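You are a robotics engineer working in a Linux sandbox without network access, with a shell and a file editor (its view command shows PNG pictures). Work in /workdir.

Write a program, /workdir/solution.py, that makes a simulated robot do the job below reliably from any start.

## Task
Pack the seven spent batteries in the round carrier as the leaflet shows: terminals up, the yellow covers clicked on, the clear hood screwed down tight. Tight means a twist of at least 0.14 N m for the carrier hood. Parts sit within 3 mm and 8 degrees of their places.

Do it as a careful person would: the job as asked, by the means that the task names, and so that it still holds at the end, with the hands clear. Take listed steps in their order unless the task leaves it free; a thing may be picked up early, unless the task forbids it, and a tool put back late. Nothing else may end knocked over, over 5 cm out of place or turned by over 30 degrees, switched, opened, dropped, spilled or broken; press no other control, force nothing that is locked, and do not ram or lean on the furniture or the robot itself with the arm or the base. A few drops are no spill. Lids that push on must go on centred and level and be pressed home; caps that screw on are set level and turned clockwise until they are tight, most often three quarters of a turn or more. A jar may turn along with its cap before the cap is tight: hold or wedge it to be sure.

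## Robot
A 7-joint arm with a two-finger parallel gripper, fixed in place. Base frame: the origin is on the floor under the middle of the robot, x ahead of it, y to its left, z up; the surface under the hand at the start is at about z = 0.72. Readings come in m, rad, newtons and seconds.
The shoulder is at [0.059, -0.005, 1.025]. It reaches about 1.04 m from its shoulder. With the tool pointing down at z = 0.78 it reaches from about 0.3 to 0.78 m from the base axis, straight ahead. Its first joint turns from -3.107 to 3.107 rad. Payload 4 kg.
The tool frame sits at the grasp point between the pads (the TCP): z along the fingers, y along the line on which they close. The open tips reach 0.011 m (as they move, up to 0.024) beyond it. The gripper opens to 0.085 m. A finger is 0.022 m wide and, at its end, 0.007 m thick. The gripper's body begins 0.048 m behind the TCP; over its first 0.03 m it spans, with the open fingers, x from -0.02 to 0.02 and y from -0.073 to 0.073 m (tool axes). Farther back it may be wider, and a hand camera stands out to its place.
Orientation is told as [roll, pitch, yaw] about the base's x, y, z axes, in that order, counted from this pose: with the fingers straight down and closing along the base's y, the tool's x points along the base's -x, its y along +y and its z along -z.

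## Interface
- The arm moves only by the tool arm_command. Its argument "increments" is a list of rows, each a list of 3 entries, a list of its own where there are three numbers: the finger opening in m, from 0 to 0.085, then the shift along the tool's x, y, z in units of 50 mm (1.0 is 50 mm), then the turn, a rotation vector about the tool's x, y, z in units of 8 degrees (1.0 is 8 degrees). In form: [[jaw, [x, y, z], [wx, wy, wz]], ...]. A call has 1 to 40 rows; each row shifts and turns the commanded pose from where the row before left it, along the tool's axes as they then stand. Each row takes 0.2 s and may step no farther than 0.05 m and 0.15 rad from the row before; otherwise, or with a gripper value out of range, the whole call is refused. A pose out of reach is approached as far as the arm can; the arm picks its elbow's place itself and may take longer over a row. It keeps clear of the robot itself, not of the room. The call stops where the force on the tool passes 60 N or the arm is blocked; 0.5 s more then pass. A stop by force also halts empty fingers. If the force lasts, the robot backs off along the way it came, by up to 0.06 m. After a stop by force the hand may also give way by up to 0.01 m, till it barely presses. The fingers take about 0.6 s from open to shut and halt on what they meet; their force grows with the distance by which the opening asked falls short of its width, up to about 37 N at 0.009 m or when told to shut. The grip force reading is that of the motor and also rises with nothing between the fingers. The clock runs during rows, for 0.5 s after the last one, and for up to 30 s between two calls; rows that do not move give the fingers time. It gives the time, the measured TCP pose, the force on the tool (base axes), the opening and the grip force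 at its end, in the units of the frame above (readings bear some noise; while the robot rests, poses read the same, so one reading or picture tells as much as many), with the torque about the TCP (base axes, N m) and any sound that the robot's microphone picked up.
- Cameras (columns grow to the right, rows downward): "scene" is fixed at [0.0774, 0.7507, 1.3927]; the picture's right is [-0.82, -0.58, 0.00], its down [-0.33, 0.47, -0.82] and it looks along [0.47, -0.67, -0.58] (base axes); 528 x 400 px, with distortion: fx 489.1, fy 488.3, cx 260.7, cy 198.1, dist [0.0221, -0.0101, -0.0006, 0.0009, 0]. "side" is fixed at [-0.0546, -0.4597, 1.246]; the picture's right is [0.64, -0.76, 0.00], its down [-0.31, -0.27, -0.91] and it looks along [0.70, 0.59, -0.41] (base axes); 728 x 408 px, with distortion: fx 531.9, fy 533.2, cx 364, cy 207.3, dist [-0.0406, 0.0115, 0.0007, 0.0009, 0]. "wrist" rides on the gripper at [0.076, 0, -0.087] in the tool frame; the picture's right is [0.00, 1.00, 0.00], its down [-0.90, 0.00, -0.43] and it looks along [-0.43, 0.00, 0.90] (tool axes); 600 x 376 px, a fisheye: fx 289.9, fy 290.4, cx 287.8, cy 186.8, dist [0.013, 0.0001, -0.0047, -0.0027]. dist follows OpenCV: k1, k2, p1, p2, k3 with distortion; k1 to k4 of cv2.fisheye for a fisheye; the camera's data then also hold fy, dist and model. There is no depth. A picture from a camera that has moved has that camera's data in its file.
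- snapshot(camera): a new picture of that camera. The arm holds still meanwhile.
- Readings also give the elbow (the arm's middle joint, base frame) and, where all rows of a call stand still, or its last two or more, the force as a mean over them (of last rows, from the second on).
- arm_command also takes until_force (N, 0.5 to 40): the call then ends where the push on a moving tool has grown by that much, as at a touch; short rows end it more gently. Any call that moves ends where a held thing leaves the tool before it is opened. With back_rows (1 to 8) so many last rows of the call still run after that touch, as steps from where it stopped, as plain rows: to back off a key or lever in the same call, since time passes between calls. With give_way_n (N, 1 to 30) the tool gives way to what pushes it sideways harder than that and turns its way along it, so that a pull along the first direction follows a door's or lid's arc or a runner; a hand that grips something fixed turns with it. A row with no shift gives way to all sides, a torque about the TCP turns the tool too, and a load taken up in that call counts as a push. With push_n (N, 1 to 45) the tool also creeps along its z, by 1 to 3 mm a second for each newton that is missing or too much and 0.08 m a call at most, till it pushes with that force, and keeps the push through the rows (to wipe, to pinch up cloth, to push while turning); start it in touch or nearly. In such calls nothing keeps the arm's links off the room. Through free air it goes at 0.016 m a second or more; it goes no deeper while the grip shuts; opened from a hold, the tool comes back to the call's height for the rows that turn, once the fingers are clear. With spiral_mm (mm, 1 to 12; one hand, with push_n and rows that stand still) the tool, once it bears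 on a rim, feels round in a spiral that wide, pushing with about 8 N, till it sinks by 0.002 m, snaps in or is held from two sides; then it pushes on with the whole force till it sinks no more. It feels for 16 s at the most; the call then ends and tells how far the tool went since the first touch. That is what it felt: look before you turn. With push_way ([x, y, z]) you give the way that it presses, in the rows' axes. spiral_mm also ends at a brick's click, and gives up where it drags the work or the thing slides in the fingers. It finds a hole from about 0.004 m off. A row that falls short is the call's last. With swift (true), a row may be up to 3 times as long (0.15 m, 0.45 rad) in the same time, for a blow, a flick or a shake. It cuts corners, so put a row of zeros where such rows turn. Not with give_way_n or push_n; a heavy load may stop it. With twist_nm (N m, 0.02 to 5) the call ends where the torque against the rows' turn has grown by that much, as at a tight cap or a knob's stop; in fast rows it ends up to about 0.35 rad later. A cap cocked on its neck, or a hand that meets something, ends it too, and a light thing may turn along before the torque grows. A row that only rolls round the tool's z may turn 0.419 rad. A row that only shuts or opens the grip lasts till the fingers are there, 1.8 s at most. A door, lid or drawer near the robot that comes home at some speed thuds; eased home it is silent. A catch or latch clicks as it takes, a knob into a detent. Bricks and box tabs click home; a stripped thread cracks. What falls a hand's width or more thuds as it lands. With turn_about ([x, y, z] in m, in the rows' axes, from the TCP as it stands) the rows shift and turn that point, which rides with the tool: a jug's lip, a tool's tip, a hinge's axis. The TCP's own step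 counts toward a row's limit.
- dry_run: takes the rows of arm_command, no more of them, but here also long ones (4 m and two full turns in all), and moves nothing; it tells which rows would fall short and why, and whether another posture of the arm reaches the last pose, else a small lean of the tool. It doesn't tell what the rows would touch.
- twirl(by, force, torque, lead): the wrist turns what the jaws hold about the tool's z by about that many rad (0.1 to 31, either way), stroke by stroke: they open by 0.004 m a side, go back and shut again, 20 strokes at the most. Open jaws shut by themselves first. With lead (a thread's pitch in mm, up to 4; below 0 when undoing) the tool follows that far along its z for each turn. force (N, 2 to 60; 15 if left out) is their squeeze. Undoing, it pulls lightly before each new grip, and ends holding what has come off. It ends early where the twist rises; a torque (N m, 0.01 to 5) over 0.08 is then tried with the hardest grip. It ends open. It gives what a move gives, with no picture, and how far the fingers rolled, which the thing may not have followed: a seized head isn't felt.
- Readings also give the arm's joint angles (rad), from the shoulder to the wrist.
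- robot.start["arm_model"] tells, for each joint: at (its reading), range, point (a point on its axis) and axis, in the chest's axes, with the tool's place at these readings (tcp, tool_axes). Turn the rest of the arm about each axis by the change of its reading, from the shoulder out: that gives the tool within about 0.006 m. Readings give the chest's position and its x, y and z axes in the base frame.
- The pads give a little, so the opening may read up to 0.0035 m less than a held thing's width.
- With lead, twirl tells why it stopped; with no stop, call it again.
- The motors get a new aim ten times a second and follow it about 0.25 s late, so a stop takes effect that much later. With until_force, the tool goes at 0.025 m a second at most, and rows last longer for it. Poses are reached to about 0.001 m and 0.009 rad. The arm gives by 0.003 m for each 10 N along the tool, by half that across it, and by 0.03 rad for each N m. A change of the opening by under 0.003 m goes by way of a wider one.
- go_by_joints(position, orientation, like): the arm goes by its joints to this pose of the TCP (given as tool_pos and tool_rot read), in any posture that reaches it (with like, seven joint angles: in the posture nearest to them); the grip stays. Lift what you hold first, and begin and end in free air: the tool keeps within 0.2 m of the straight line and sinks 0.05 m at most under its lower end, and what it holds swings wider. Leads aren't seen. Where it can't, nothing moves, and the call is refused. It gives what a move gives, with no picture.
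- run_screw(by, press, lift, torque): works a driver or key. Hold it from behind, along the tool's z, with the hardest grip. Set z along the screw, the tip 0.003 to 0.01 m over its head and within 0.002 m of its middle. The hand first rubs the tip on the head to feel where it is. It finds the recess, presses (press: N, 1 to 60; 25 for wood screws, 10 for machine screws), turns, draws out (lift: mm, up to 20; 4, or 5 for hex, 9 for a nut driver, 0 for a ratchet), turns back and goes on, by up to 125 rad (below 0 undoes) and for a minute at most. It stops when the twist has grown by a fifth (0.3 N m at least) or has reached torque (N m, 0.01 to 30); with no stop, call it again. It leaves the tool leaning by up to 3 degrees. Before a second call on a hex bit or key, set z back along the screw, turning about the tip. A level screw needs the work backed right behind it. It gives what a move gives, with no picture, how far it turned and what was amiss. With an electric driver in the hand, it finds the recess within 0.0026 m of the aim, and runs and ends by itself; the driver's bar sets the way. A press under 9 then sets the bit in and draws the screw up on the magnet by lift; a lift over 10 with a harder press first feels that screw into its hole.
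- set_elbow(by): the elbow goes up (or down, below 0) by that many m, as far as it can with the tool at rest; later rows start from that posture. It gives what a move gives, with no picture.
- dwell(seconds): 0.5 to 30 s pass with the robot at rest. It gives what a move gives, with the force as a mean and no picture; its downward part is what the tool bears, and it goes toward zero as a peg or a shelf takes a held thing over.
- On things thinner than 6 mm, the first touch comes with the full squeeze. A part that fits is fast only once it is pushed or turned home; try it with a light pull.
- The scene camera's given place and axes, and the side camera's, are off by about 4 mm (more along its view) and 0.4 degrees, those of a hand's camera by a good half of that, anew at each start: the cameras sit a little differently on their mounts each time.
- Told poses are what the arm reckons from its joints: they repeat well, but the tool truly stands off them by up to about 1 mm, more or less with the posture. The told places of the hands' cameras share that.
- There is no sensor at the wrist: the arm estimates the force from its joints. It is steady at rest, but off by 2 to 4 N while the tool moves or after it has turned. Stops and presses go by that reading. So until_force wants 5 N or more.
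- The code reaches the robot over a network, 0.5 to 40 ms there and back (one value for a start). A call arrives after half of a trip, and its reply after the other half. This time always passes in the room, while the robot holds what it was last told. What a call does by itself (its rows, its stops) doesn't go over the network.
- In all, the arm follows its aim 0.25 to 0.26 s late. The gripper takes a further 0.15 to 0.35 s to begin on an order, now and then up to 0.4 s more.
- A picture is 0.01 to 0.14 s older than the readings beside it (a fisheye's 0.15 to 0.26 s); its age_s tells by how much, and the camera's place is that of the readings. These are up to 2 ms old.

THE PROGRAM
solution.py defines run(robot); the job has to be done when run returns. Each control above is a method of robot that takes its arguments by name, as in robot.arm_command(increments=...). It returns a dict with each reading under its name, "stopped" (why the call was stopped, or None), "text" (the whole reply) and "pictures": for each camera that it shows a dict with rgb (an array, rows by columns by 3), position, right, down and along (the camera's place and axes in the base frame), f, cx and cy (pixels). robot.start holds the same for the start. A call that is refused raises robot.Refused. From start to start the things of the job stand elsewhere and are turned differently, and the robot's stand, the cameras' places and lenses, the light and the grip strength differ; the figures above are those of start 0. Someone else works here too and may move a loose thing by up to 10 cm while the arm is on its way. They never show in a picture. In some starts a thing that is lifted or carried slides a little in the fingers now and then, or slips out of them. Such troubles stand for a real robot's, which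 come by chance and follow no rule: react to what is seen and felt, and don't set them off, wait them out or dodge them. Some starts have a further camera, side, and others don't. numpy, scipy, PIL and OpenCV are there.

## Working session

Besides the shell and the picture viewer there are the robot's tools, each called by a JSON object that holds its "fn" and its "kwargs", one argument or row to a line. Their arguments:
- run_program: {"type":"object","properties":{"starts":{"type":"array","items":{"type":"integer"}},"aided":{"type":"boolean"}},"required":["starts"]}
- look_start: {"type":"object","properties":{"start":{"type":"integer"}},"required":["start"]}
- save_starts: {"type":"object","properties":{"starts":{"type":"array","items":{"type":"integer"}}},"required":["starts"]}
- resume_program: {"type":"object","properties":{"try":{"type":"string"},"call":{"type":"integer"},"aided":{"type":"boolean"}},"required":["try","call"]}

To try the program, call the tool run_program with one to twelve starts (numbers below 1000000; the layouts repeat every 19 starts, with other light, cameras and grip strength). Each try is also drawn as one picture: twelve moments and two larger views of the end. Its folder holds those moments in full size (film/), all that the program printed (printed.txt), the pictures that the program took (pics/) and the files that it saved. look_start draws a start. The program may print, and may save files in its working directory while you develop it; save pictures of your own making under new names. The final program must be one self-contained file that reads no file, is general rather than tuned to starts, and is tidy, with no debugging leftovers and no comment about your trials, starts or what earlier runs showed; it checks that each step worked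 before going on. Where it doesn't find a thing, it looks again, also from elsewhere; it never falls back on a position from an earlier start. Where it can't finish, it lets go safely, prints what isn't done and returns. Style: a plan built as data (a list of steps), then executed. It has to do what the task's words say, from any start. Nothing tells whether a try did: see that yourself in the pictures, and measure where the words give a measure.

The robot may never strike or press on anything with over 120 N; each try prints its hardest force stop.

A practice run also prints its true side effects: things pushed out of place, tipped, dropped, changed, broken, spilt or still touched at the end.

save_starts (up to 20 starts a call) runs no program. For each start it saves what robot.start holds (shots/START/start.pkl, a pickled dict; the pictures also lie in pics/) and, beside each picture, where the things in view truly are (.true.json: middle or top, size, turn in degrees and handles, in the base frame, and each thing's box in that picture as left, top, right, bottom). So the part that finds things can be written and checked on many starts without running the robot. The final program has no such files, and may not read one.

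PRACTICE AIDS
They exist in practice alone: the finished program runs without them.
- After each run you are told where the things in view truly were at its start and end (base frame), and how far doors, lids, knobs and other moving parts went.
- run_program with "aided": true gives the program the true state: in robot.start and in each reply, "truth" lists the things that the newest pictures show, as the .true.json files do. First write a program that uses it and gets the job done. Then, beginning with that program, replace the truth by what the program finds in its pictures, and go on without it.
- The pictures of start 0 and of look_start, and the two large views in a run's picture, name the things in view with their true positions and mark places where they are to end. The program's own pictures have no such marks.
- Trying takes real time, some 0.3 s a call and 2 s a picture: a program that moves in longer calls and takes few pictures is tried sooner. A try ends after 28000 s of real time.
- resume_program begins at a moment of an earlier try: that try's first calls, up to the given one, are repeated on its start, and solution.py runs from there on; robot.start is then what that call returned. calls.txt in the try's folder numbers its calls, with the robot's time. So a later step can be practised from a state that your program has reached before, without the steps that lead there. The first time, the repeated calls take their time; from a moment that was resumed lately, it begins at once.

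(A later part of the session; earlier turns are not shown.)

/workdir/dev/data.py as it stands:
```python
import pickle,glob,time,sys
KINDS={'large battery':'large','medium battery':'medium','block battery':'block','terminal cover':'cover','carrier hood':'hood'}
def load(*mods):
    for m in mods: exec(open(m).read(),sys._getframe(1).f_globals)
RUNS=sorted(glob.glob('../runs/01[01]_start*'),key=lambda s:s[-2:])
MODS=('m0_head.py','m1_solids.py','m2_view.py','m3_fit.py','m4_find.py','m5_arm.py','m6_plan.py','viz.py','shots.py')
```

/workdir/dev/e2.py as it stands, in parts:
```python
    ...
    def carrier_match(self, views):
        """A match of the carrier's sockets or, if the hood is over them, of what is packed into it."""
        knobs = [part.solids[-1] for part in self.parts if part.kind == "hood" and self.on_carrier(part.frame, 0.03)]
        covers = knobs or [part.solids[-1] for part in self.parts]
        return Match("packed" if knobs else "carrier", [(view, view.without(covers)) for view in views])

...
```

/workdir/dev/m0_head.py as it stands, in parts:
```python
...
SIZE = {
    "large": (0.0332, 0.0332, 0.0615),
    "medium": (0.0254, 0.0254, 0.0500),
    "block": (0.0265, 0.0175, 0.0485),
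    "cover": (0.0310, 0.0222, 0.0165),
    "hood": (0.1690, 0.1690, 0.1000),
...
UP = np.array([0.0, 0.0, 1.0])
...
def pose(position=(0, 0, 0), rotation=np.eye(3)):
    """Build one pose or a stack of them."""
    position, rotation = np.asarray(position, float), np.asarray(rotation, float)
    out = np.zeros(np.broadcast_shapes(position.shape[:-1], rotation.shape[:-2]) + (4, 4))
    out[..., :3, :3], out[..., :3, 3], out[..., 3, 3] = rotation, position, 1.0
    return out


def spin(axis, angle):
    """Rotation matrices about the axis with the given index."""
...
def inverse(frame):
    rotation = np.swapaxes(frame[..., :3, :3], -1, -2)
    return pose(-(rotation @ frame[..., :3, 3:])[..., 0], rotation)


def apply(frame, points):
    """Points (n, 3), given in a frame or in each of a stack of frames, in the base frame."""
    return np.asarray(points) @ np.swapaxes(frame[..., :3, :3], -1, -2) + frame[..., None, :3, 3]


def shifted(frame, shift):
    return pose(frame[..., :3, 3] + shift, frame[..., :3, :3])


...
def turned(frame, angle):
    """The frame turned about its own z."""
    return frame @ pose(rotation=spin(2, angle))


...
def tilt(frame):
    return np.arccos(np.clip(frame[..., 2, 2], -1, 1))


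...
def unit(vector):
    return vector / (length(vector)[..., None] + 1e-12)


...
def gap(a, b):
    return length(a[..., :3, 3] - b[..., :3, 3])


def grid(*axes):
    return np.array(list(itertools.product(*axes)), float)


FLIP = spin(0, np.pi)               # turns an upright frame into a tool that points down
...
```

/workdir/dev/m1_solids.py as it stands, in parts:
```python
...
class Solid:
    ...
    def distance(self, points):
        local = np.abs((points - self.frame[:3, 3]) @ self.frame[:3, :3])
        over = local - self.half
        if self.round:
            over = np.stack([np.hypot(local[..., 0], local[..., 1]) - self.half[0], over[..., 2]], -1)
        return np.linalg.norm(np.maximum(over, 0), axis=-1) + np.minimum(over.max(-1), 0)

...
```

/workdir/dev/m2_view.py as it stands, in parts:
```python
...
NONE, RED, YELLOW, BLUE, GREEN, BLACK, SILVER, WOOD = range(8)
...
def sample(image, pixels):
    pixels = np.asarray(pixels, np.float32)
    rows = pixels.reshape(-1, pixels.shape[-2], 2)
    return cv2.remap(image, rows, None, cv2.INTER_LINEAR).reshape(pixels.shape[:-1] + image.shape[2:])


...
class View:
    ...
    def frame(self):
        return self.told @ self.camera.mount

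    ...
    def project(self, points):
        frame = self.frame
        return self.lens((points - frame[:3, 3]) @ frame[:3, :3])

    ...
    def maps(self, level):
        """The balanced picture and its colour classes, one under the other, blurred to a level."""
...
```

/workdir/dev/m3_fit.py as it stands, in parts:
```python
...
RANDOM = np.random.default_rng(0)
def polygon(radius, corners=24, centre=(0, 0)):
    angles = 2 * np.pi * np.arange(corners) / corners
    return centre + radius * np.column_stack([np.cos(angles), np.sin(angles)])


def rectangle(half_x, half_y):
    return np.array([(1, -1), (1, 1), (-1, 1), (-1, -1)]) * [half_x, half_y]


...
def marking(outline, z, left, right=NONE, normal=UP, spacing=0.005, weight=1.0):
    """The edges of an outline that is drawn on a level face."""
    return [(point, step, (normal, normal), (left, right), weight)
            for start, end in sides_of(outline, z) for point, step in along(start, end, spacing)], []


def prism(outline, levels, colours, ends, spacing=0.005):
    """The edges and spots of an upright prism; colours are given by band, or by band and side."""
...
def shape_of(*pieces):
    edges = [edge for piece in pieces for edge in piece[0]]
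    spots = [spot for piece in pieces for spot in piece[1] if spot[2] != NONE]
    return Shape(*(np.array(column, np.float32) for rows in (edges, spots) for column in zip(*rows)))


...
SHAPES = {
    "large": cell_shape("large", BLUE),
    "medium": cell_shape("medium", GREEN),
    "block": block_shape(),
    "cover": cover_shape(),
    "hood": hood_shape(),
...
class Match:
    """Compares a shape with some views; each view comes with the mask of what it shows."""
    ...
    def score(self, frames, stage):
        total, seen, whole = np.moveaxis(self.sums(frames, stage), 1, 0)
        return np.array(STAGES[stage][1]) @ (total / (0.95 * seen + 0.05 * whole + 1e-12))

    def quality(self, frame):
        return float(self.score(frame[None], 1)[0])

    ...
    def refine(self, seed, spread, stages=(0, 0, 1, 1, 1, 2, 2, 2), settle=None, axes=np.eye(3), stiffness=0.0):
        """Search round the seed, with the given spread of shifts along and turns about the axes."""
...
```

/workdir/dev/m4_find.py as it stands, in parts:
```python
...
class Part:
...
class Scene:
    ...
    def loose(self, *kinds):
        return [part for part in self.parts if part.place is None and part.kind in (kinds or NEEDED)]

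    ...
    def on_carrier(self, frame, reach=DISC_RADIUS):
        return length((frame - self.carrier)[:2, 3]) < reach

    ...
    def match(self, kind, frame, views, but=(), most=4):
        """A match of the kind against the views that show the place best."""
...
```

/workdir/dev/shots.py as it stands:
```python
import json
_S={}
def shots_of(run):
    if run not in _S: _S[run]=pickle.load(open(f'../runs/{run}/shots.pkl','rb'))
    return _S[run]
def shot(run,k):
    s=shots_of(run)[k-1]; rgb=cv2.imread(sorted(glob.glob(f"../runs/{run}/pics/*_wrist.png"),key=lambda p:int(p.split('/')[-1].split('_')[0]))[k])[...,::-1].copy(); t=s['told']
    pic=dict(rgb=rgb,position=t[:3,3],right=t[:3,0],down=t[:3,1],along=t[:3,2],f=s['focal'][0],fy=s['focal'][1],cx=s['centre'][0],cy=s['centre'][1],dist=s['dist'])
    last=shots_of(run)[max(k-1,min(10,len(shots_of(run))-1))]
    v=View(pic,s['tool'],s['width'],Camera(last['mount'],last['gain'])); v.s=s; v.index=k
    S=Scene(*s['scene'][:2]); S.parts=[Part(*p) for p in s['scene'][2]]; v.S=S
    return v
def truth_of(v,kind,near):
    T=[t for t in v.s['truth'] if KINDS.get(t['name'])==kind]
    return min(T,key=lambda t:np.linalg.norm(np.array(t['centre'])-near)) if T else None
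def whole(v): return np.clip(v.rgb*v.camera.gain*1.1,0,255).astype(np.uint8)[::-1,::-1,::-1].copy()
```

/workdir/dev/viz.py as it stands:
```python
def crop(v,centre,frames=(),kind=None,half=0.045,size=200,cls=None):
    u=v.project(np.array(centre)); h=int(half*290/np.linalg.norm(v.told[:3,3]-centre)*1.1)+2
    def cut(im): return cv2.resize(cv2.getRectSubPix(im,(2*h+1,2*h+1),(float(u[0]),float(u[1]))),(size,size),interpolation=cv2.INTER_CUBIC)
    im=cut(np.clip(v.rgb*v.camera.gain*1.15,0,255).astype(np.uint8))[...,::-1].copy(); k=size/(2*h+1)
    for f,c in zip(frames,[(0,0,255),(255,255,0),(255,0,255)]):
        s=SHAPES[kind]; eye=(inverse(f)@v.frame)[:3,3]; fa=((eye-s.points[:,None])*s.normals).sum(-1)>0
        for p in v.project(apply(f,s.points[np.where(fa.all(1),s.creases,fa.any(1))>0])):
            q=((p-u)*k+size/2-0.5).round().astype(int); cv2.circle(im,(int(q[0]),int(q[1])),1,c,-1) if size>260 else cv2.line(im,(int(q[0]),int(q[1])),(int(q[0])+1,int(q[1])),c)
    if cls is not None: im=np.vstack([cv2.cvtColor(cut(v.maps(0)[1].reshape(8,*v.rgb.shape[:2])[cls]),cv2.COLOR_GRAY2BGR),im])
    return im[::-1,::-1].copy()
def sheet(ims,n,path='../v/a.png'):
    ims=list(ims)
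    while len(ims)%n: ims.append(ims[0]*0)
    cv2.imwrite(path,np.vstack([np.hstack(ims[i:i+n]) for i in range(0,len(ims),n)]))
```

```bash
cd /workdir; grep "calib\|hold pic\|lowered\|spiral\|PACK\|carrier pic" runs/014_start45/log.txt | head -24 | sed 's/F=\[[^]]*\] Tz=[^ ]* //; s/stopped in.*//; s/{.push[^}]*}//' | cut -c1-140; grep "knob pic" runs/014_start45/log.txt | sed -n '1p;$p' | cut -c1-140; echo; sed -n '/\[263#127/,/\[49[0-9]#/p' runs/014_start52/log.txt | grep -v "carrier pic\|arm_ \|lowered" | cut -c1-135; echo; sed -n '/\[173#80/,/\[2[5-7][0-9]#/p' runs/014_start44/log.txt | grep -v "carrier pic" | cut -c1-135 | head -16
```

```text
[34#21] calib 0.32 err(-0.6 0.1 -0.5) tilt 0/0 dyaw 0 (-0.2 -1.2 -1.3)
[34#21] PACK large 0
[56#29]   hold pic11 (-1.0 0.0 0.1) pitch -0.1 q=0.75 err(-1.1 0.2 -0.1) tilt 0/0
[56#29]   carrier pic11 True moved (0.2 -0.4 -0.1) q=0.79 shown=0.86 err(-0.4 -0.3 -0.7) tilt 0/0 dyaw 0
[65#33]   lowered short=16.0 lateral (-0.4 -0.0)
[84#34]      arm_  z=0.7921 w=0.0331 ff=36.8 the tool went since the first touch: [-0.0029, -0.002, 0.0001] 
[90#38]   carrier pic12 True moved (-1.8 -1.5 0.0) q=0.78 shown=0.76 err(-0.2 0.2 -0.7) tilt 0/0 dyaw -0
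[90#38] PACK large 4
[107#46]   hold pic14 (-0.3 0.6 0.2) pitch -0.3 q=0.73 err(-0.7 0.6 -0.5) tilt 0/0
[114#50]   lowered short=-0.2 lateral (0.9 -0.1)
[132#60]   hold pic16 (-1.5 0.1 6.0) pitch 13.2 q=0.66 err(5.2 -2.1 -6.3) tilt 13/18
[132#60]   carrier pic16 True moved (-0.3 0.2 -0.0) q=0.62 shown=0.58 err(-0.5 0.3 -0.7) tilt 0/0 dyaw -0
[140#64]   lowered short=17.3 lateral (1.0 0.4)
[158#65]      arm_  z=0.8158 w=0.0324 ff=36.6 the tool went since the first touch: [0.0017, 0.0021, 0.0002] 
[170#70]   hold pic17 (6.7 -0.4 -1.5) pitch 2.7 q=0.82 err(-1.7 -0.1 -1.7) tilt 3/4
[170#70]   carrier pic17 True moved (-0.4 0.2 -0.1) q=0.73 shown=0.64 err(-0.9 0.6 -0.8) tilt 0/0 dyaw -0
[177#74]   lowered short=17.1 lateral (0.8 -0.2)
[182#75]      arm_  z=0.7983 w=0.0324 ff=36.5 the tool went since the first touch: [-0.0026, -0.0007, -0.017] 
[188#79]   carrier pic18 True moved (0.5 -0.4 0.1) q=0.72 shown=0.58 err(-0.4 0.2 -0.7) tilt 0/0 dyaw -0
[188#79] PACK medium 2
[208#89]   hold pic20 (0.3 -0.5 0.1) pitch -1.1 q=0.60 err(-0.9 -0.3 -1.2) tilt 1/0
[208#89]   carrier pic20 True moved (0.0 0.0 0.1) q=0.76 shown=0.64 err(-0.4 0.3 -0.6) tilt 0/0 dyaw -0
[218#93]   lowered short=0.0 lateral (-0.1 0.0)
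[225#97]   carrier pic21 True moved (0.1 -0.1 -0.1) q=0.74 shown=0.52 err(-0.3 0.1 -0.7) tilt 0/0 dyaw -0
[602#281]   knob pic56 True moved (0.1 -0.1 2.1) 1 off seat (0.1 -0.1 7.1) q=0.86 err(-1.1 0.9 -0.1) tilt 0/0 dyaw 0
[899#443]   knob pic75 True moved (0.1 -0.5 0.2) 1 off seat (2.9 1.0 2.5) q=0.89 err(-0.3 0.1 0.4) tilt 0/0 dyaw 1

[263#127] TROUBLE the block slipped out of the fingers
[266#128] PACK block 5
[266#128] SEARCH {'block': 1} [[0.778, -0.044, 0.764]]
[293#138] find 3 views; missing {}
[293#138]     block [ 0.778 -0.045  0.733] q=0.69 tilt 90
[304#141]  sharpen pic32 block True [ 0.778 -0.045  0.733] moved (-0.2 0.1 0.0) q=0.83 tilt 90 err(-0.2 -0.3 0.3) tilt 90/90 dyaw 0
[314#145]  picked d2 cost 7.9 w=0.0176 tooltilt 30
[314#145]  put_down
[324#149]   hold pic33 (0.2 0.2 0.1) pitch 0.1 q=0.84 err(-0.7 -0.2 0.6) tilt 90/90 dyaw 54
[338#157]  sharpen pic34 block True [ 0.695 -0.029  0.743] moved (0.9 1.0 0.4) q=0.85 tilt 91 err(1.4 1.2 0.9) tilt 91/90 dyaw 72
[357#163]  picked d1 cost 5.3 w=0.0176 tooltilt 16
[357#163]  put_down
[358#164] REFUSED go_by_joints it found no way there; nothing moved [ 0.08  1.1  -0.    0.57  0.24  1.64  0.95] [-0.57  1.09 -0.    1.3
[368#167]   hold pic35 (0.8 0.0 0.1) pitch 1.4 q=0.56 err(0.3 -0.8 2.6) tilt 1/178 dyaw -1
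[386#177]  sharpen pic36 block True [ 0.695 -0.03   0.754] moved (0.2 0.4 0.0) q=0.83 tilt 178 err(0.1 0.0 0.6) tilt 178/180 dyaw 1
[395#181]  picked d2 cost 8.0 w=0.0176 tooltilt 43
[395#181]  put_down
[406#185]   hold pic37 (0.2 0.3 -0.4) pitch 3.6 q=0.78 err(0.1 -1.0 -0.1) tilt 94/91 dyaw -1
[427#195]  sharpen pic38 block True [ 0.515 -0.11   0.737] moved (0.6 -0.4 3.7) q=0.56 tilt 100 err(0.4 -1.5 4.1) tilt 100/90 dyaw 23
[427#195]  gone pic38 [('cover', array([ 0.568, -0.036,  0.738]))]
[427#195] TROUBLE something has been moved
[431#196] PACK block 5
[431#196] SEARCH {'cover': 1} [[0.568, -0.036, 0.738]]
[459#206]  gone pic40 [('cover', array([0.626, 0.035, 0.738]))]
[459#206] find 3 views; missing {}
[459#206]     cover [0.604 0.066 0.738] q=0.79 tilt 0
[459#206]     cover [0.637 0.048 0.738] q=0.78 tilt 0
[468#209]  sharpen pic42 block True [ 0.515 -0.111  0.735] moved (0.0 -0.0 -2.6) q=0.70 tilt 93 err(0.5 -1.5 1.5) tilt 93/90 dyaw -33
[484#215]  picked d1 cost 5.4 w=0.0176 tooltilt 33
[484#215]  put_down
[490#217]      go_b  z=0.807 F=[-0.3, -1.2, 1.9] Tz=-0.29 w=0.0 ff=27.5 the held thing left the tool; the commanded pose

[173#80]      arm_  z=0.8988 F=[0.3, 3.1, 2.6] Tz=0.03 w=0.0 ff=31.9 heard: thud stopped in row 14: the held thing left the tool;
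[173#80] TROUBLE the medium slipped out of the fingers
[176#81] PACK medium 2
[176#81] SEARCH {'medium': 1} [[0.607, 0.046, 0.873]]
[195#89] find 3 views; missing {}
[195#89]     medium [ 0.588 -0.088  0.755] q=0.52 tilt 4
[199#91]  sharpen pic22 medium True [ 0.588 -0.088  0.754] moved (-0.2 0.5 -0.8) q=0.54 tilt 0 err(0.1 -0.9 -0.2) tilt 0/0
[209#96] TROUBLE the fingers did not close on the medium
[212#97] PACK medium 2
[212#97] SEARCH {'medium': 1} [[0.588, -0.088, 0.754]]
[231#105] find 3 views; missing {}
[231#105]     medium [ 0.601 -0.176  0.754] q=0.45 tilt 0
[234#107]  sharpen pic26 medium True [ 0.602 -0.176  0.754] moved (0.9 0.5 0.0) q=0.43 tilt 0 err(0.7 -0.8 -0.2) tilt 0/0
[247#111]  picked d0 cost 0.0 w=0.0255 tooltilt 0
[251#113]   hold pic27 (0.2 -0.4 0.2) pitch -0.6 q=0.56 err(0.0 0.2 1.1) tilt 1/0
```

```bash
cd /workdir/dev; export OMP_NUM_THREADS=1 OPENBLAS_NUM_THREADS=1
cat > t20.py <<'E'
from data import *
load(*MODS)
ims=[]
for k in (28,32,34,35):
    v=shot('014_start52',k); 
    f=v.tool@v.s['held'][1] if v.s['held'] else v.S.loose('block')[0].frame
    print(k,f[:3,2].round(2),truth_of(v,'block',f[:3,3]))
    ims.append(crop(v,f[:3,3],[f],'block',half=0.035,size=300))
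n=len(shots_of('014_start50'))
for k in (26,27,28,n):
    v=shot('014_start50',k); c=np.array([.702,.133,.764]); ims.append(crop(v,c,half=0.06,size=300))
print(truth_of(v,'medium',c))
sheet(ims,4)
last={}
for k,s in enumerate(shots_of('014_start52'),1):
    c=[t['centre'][:2] for t in s['truth'] if t['name']=='terminal cover']
    if 33<k<41: print(k,s['n'],c)
E
python3 t20.py
```

```text
28 [ 0.99 -0.16  0.  ] {'name': 'block battery', 'centre': [0.778, -0.044, 0.733], 'size': [0.026, 0.018, 0.048], 'yaw': 171.0, 'tilt': 90, 'foot_top_z': [0.72, 0.746]}
32 [ 0.99 -0.13  0.  ] {'name': 'block battery', 'centre': [0.778, -0.045, 0.733], 'size': [0.026, 0.018, 0.048], 'yaw': 172.0, 'tilt': 90, 'foot_top_z': [0.72, 0.746]}
34 [-0.5  -0.86 -0.01] {'name': 'block battery', 'centre': [0.694, -0.03, 0.742], 'size': [0.026, 0.018, 0.048], 'yaw': 1.0, 'tilt': 90, 'foot_top_z': [0.729, 0.755]}
35 [-0. -0.  1.] {'name': 'block battery', 'centre': [0.695, -0.029, 0.786], 'size': [0.026, 0.018, 0.048], 'yaw': 61.0, 'tilt': 178, 'foot_top_z': [0.762, 0.811]}
{'name': 'medium battery', 'centre': [0.702, 0.133, 0.764], 'size': [0.026, 0.026, 0.05], 'yaw': 23.0, 'tilt': 167, 'foot_top_z': [0.736, 0.792]}
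34 157 [[0.632, 0.105], [0.568, -0.036], [0.626, 0.035]]
35 167 [[0.632, 0.105], [0.568, -0.036], [0.626, 0.035]]
36 177 [[0.632, 0.105], [0.568, -0.036], [0.626, 0.035]]
37 185 [[0.632, 0.105], [0.568, -0.036], [0.626, 0.035]]
38 195 [[0.632, 0.105], [0.604, 0.066], [0.637, 0.048]]
39 200 [[0.632, 0.105], [0.604, 0.066], [0.637, 0.048]]
40 203 [[0.632, 0.105], [0.604, 0.066], [0.637, 0.048]]
```

View /workdir/v/a.png

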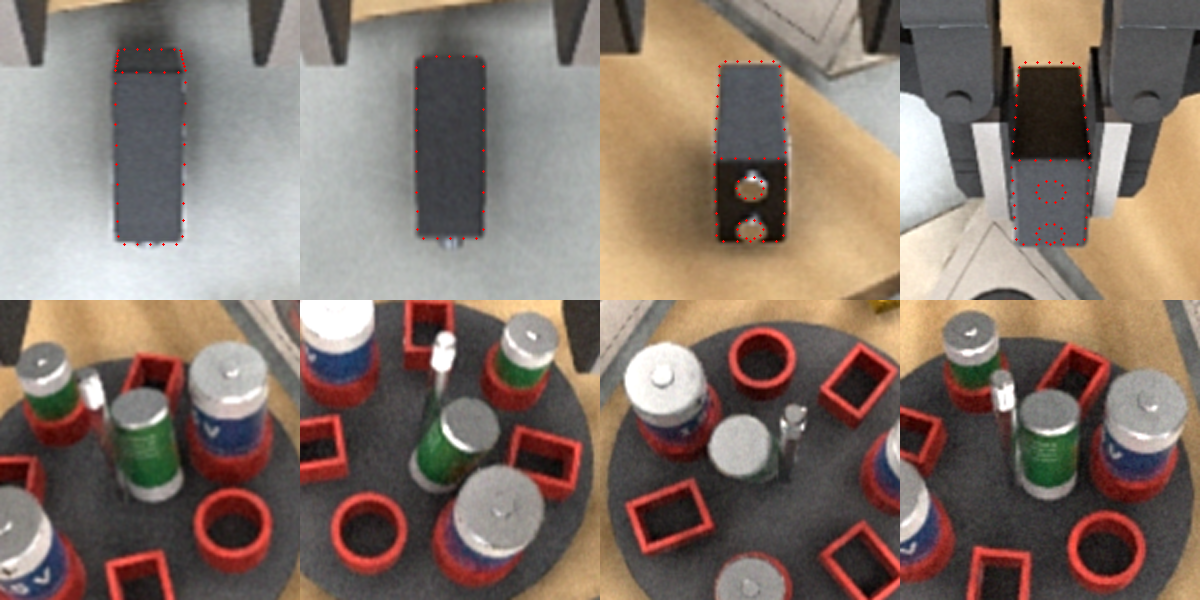

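```bash
cd /workdir/dev; export OMP_NUM_THREADS=1 OPENBLAS_NUM_THREADS=1
cat >> shots.py <<'E'
def runs(*nums): return [d.split('/')[-2] for n in nums for d in sorted(glob.glob(f'../runs/{n}_start*/shots.pkl'))]
E
cat > t21.py <<'E'
from data import *
load(*MODS)
# through-hood
for run in runs('013','014'):
    o=[]
    for k,s in enumerate(shots_of(run),1):
        if s['held'] and s['held'][0]=='hood' and s['by']=='offer':
            v=shot(run,k); S=v.S; hf=v.tool@s['held'][1]
            if not S.on_carrier(hf,.03): continue
            m=S.carrier_match([v]); 
            def ratio(c):
                r=m.refine(c,(0.002,0.002,0.0007,0,0,0.02),stiffness=0.002)
                return m.quality(r)/np.median(m.score(shifted(r,np.column_stack([polygon(.008,12),np.zeros(12)])),1)),m.quality(r),gap(r,S.carrier)
            a=ratio(S.carrier); F=[ratio(turned(shifted(S.carrier,[*(d*np.array([np.cos(t),np.sin(t)])),0]),w)) for d,t,w in zip(RANDOM.uniform(.01,.1,10),RANDOM.uniform(0,6.3,10),RANDOM.normal(size=10)*.1)]
            print(run,k,'true',np.round(a,3),'false',np.round(sorted(f[0] for f in F if f[2]>.003)[-3:],1),round(max(f[1] for f in F if f[2]>.003),2)); break
E
python3 t21.py
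cat > t22.py <<'E'
from data import *
load(*MODS)
D=[]
for run in runs('013','014'):
    for k,s in enumerate(shots_of(run),1):
        if s['by']=='pick':
            v=shot(run,k); L=v.S.loose()
            p=min(L,key=lambda p:gap(p.frame,v.tool@pose((0,0,.09))))
            t=truth_of(v,p.kind,p.frame[:3,3])
            if p.kind=='block' and np.linalg.norm(t['centre']-p.frame[:3,3])<.004 and abs(t['tilt']-np.degrees(tilt(p.frame)))<8: D.append((run,k,v.S.match('block',p.frame,[v],[p]),p.frame))
print(len(D))
x, y, half = np.array(SIZE["block"]) / 2 - (0.0004, 0.0005, 0.0002); sh=half-.003
def term(c,w=1.): return [marking(polygon(0.0033, 10, (side * 0.0064, 0)), half - 0.0002, *c,weight=w) for side in (1, -1)]
body=prism(rectangle(x, y), (-half, sh - 0.009, sh),[(BLACK,) * 4, (BLACK, SILVER) * 2], (BLACK, BLACK), 0.0035)
for name,c in ('silver',(SILVER,BLACK)),('none',(NONE,BLACK)):
    SHAPES['block']=shape_of(body,*term(c)); M=[]
    for run,k,m,f in D:
        g=f@pose((0,0,-.003),FLIP); sp=(.0015,.0015,.0003,0,0,.03)
        a,b=m.refine(f,sp),m.refine(g,sp)
        M.append((round(m.quality(a)-m.quality(b),2),run[-2:],k,round(np.degrees(tilt(f)))))
    print(name,sorted(M)[:9],np.median([m[0] for m in M]))
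E
python3 t22.py
```

```text
013_start0 47 true [1.1888e+01 2.4900e-01 1.0000e-03] false [2.6 3.  3. ] 0.05
013_start1 45 true [9.52e+00 2.33e-01 1.00e-03] false [2.6 2.8 5.1] 0.1
013_start21 45 true [7.297e+00 1.340e-01 2.000e-03] false [3.3 3.8 3.9] 0.06
013_start34 45 true [1.0164e+01 2.6500e-01 1.0000e-03] false [2.6 2.8 3.7] 0.08
014_start41 45 true [1.1722e+01 1.1600e-01 1.0000e-03] false [2.4 3.1 4.2] 0.06
014_start42 57 true [1.0455e+01 1.4200e-01 1.0000e-03] false [2.9 3.2 3.5] 0.06
014_start44 62 true [1.1275e+01 2.1300e-01 1.0000e-03] false [3.6 4.2 4.3] 0.04
014_start45 48 true [1.2077e+01 1.1800e-01 1.0000e-03] false [3.9 4.4 5.1] 0.07
014_start46 55 true [9.867e+00 1.840e-01 1.000e-03] false [3.  3.2 3.5] 0.08
014_start51 51 true [1.2078e+01 2.3400e-01 1.0000e-03] false [2.1 2.1 3. ] 0.04
014_start52 61 true [1.4088e+01 1.7400e-01 1.0000e-03] false [2.7 3.1 3.1] 0.06
53
silver [(-0.04, '52', 34, 90), (-0.01, '44', 49, 0), (-0.0, '45', 25, 0), (0.0, '47', 24, 0), (0.0, '52', 32, 90), (-0.0, 't1', 30, 0), (0.01, '21', 32, 0), (0.01, '34', 27, 0), (0.01, '46', 30, 0)] 0.03
none [(-0.03, '52', 34, 90), (-0.02, '45', 25, 0), (-0.02, '47', 24, 0), (-0.01, '44', 49, 0), (-0.01, '52', 38, 90), (0.0, '46', 30, 0), (0.0, '52', 32, 90), (0.0, 't0', 28, 0), (0.01, '21', 32, 0)] 0.03
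```

```bash
cd /workdir/dev; export OMP_NUM_THREADS=1 OPENBLAS_NUM_THREADS=1
cat > t23.py <<'E'
from data import *
load(*MODS)
A=[];B=[]
def ratio(v,mask,f,pts,n):
    px=v.project(apply(f,pts)); facing=unit((v.told-f)[:3,3])@(f[:3,:3]@n)
    if facing>.3 and sample(mask,px).all():
        d,l=np.percentile(sample(v.maps(0)[0],px).sum(1),(10,90)); return round(float(d/l),2),round(float(v.distance(f)),2),round(float(facing),1)
g=grid(np.linspace(-0.7, 0.7, 9), np.linspace(-0.7, 0.7, 7),[1]); h=np.array(SIZE['block'])/2
for run in runs('013','014'):
    sh=shots_of(run); P=[Part(*p) for p in sh[9]['scene'][2]]
    for k,s in enumerate(sh,1):
        if k<10 or s['by']=='pick':
            v=shot(run,k); S=v.S
            if k<10: S=shot(run,10).S
            for p in S.loose('block'):
                t=truth_of(v,'block',p.frame[:3,3])
                if not t or np.linalg.norm(t['centre']-p.frame[:3,3])>.004 or abs(t['tilt']-np.degrees(tilt(p.frame)))>8 or v.distance(p.frame)>.4: continue
                m=S.match('block',p.frame,[v],[p])
                if not m: continue
                mask=m.sights[0][1]
                r=ratio(v,mask,p.frame,g*(h-[0,0,.002]),UP); r and A.append(r+(run[-2:],k))
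                r=ratio(v,mask,p.frame,g*h*[1,1,-1],-UP); r and B.append(r+(run[-2:],k,'bottom'))
                for sx in (1,-1):
                    r=ratio(v,mask,p.frame,g[:,[2,1,0]]*[sx*h[0],h[1],h[0]],np.array([sx,0,0])); r and B.append(r+(run[-2:],k))
print(len(A),np.percentile([a[0] for a in A],[10,50,90,97]),sorted(A)[-8:])
print(len(B),np.percentile([a[0] for a in B],[3,10,50,90]),sorted(B)[:8]); print([b for b in B if b[-1]=='bottom'][:12])
E
python3 t23.py
cat > t24.py <<'E'
from data import *
load(*MODS)
C=[]
for run in runs('012','013','014'):
    for k,s in enumerate(shots_of(run),1):
        if s['held'] and s['by']=='offer':
            kind=s['held'][0]; f=s['tool']@s['held'][1]; c=f[:3,3]-.041*(kind=='hood')*f[:3,2]
            T=[t for t in s['truth'] if KINDS.get(t['name'])==kind]
            if not T: continue
            t=min(T,key=lambda t:np.linalg.norm(t['centre']-c))
            if .004<np.linalg.norm(t['centre']-c)<.04 or 6<abs(t['tilt']-np.degrees(tilt(f)))<60: C.append((run,k,kind,t))
def fit2(kind, hold, view):
    match, seed, axes = Match(kind, [(view, view.clear)]), view.tool @ hold, view.tool[:3, :3]
    near = match.refine(seed, (0.001, 0.0006, 0.0004, 0, 0.02, 0), (1, 1, 2, 2, 2, 2), axes=axes, stiffness=0.01)
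    x, z, pitch = grid(np.arange(-0.012, 0.013, 0.003), np.arange(-0.004, 0.025, 0.004), np.radians(np.arange(-24, 25, 4))).T
    slides = view.tool @ pose(hold[:3, 3] + np.column_stack([x, 0 * x, z]), spin(1, pitch) @ hold[:3, :3])
    slid = [match.refine(slides[i], (0.002, 0.0007, 0.002, 0, 0.05, 0), (0,1,1,1,2,2,2,2), axes=axes) for i in np.argsort(-match.score(slides, 0))[:6]]
    frames = np.array([near] + slid)
    return inverse(view.tool) @ frames[(match.score(frames, 2) + 0.03*(np.arange(len(frames))==0)).argmax()]
for run,k,kind,t in C:
    v=shot(run,k); h=v.s['held'][1]; o=[]
    for fn in fit_hold,fit2:
        t0=time.time(); f=v.tool@fn(kind,h,v); c=f[:3,3]-.041*(kind=='hood')*f[:3,2]
        o+=[((c-t['centre'])*1000).round(1),round(np.degrees(tilt(f))),round(Match(kind,[(v,v.clear)]).score(f[None],2)[0],2)]
    print(run[-10:],k,kind,'true',((t['centre']-(v.tool@h)[:3,3])@v.tool[:3,:3]*1000).round(),t['tilt'],'|',*o,round(time.time()-t0,1))
E
python3 t24.py
```

```text
257 [0.3   0.37  0.464 0.52 ] [(0.52, 0.2, 1.0, '34', 25), (0.52, 0.33, 0.3, '46', 25), (0.53, 0.2, 0.9, '45', 31), (0.54, 0.2, 0.9, '45', 25), (0.54, 0.2, 1.0, '44', 47), (0.54, 0.26, 0.8, '45', 10), (0.55, 0.2, 1.0, '42', 29), (0.58, 0.26, 1.0, '45', 8)]
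202 [0.4806 0.592  0.82   0.94  ] [(0.43, 0.29, 0.6, '34', 25), (0.45, 0.3, 0.5, '34', 16), (0.47, 0.38, 0.4, '44', 41), (0.48, 0.18, 0.5, '21', 19, 'bottom'), (0.48, 0.21, 0.3, 't0', 23), (0.48, 0.35, 0.4, '50', 3), (0.48, 0.39, 0.5, '34', 3), (0.5, 0.38, 0.4, '41', 3)]
[(0.59, 0.31, 0.4, '21', 3, 'bottom'), (0.55, 0.37, 0.3, '21', 8, 'bottom'), (0.66, 0.28, 0.6, '21', 13, 'bottom'), (0.48, 0.18, 0.5, '21', 19, 'bottom'), (0.76, 0.27, 0.6, '21', 21, 'bottom'), (0.77, 0.32, 0.6, '52', 3, 'bottom'), (0.55, 0.4, 0.4, '52', 5, 'bottom'), (0.66, 0.37, 0.7, '52', 8, 'bottom'), (0.66, 0.34, 0.5, '52', 9, 'bottom'), (0.81, 0.25, 0.5, '52', 22, 'bottom'), (0.69, 0.31, 0.6, '52', 25, 'bottom'), (0.93, 0.19, 0.3, '52', 28, 'bottom')]
012_start0 119 hood true [ 3. -1. 44.] 2 | [ 0.3 -1.  -1.3] 3 0.48 [ 0.3 -1.1 -1.3] 3 0.49 0.3
012_start1 43 large true [ 6. -0.  1.] 17 | [-0.2 -0.8 -0.8] 16 0.52 [-0.1 -0.9 -0.6] 17 0.52 0.3
012_start1 52 block true [ 1. -0. 19.] 13 | [ 1.   0.9 -0.3] 12 0.55 [ 1.1  1.  -0.6] 12 0.55 0.2
012_start1 73 block true [ 3. -1. -3.] 0 | [ 1.8 -2.1 -2.3] 0 0.66 [ 1.  -0.5 -0.1] 1 0.68 0.2
012_start1 77 block true [ 3. -1. -3.] 0 | [ 2.  -2.  -2.9] 1 0.67 [ 2.  -2.  -2.9] 1 0.67 0.2
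012_start1 80 block true [ 3. -0. -3.] 0 | [ 2.8 -1.1 -3. ] 1 0.57 [ 2.8 -1.  -3. ] 1 0.57 0.2
012_start1 81 block true [ 3. -0. -3.] 0 | [ 1.5 -0.5 -0.7] 0 0.58 [ 1.6 -0.5 -0.7] 0 0.58 0.2
012_start1 82 block true [ 4. -0. -3.] 1 | [ 0.9 -0.8 -0.1] 1 0.68 [ 0.9 -0.8 -0.1] 1 0.68 0.2
013_start0 24 medium true [-9.  1.  3.] 3 | [ 1.  -0.6 -0.5] 1 0.48 [ 32.8 -19.2 -17.8] 45 0.5 0.2
013_start0 26 medium true [6. 0. 1.] 23 | [ 0.3  0.8 -1.1] 22 0.54 [ 0.3  0.7 -1. ] 22 0.54 0.2
013_start1 16 large true [ 4. -0.  2.] 14 | [ 0.4 -0.5 -0.6] 14 0.46 [ 0.5 -0.4 -0.6] 14 0.46 0.3
13_start21 22 medium true [ 4. -1.  1.] 16 | [ 1.6 -1.9 -1.8] 15 0.52 [ 1.7 -2.1 -2.1] 15 0.52 0.2
13_start21 31 block true [-13.   1.   9.] 4 | [1.  0.5 2. ] 5 0.6 [ 7.7 -3.  -4.1] 16 0.54 0.2
14_start41 22 medium true [3. 0. 0.] 15 | [ 0.2  1.6 -2. ] 15 0.48 [ 0.1  1.8 -2.4] 15 0.48 0.2
14_start45 16 large true [ 4.  0. -0.] 18 | [ 5.1 -2.1 -6.1] 13 0.43 [ 0.5  0.1 -1.4] 18 0.46 0.3
14_start45 17 large true [ 8.  0. -3.] 4 | [-2.9 -1.1 -3.1] 3 0.51 [-1.8 -0.1 -1.8] 3 0.53 0.2
14_start46 16 large true [4. 0. 2.] 17 | [-0.6  0.5 -0.3] 17 0.45 [-0.7  0.5 -0.5] 17 0.45 0.3
14_start46 28 medium true [ 4. -1.  1.] 19 | [-0.2  0.2 -1.3] 19 0.48 [-0.1  0.1 -1.5] 20 0.48 0.2
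14_start47 22 medium true [ 6.  0. -0.] 21 | [ 0.9  1.7 -1.7] 20 0.52 [0.3 0.4 0.1] 21 0.52 0.2
```

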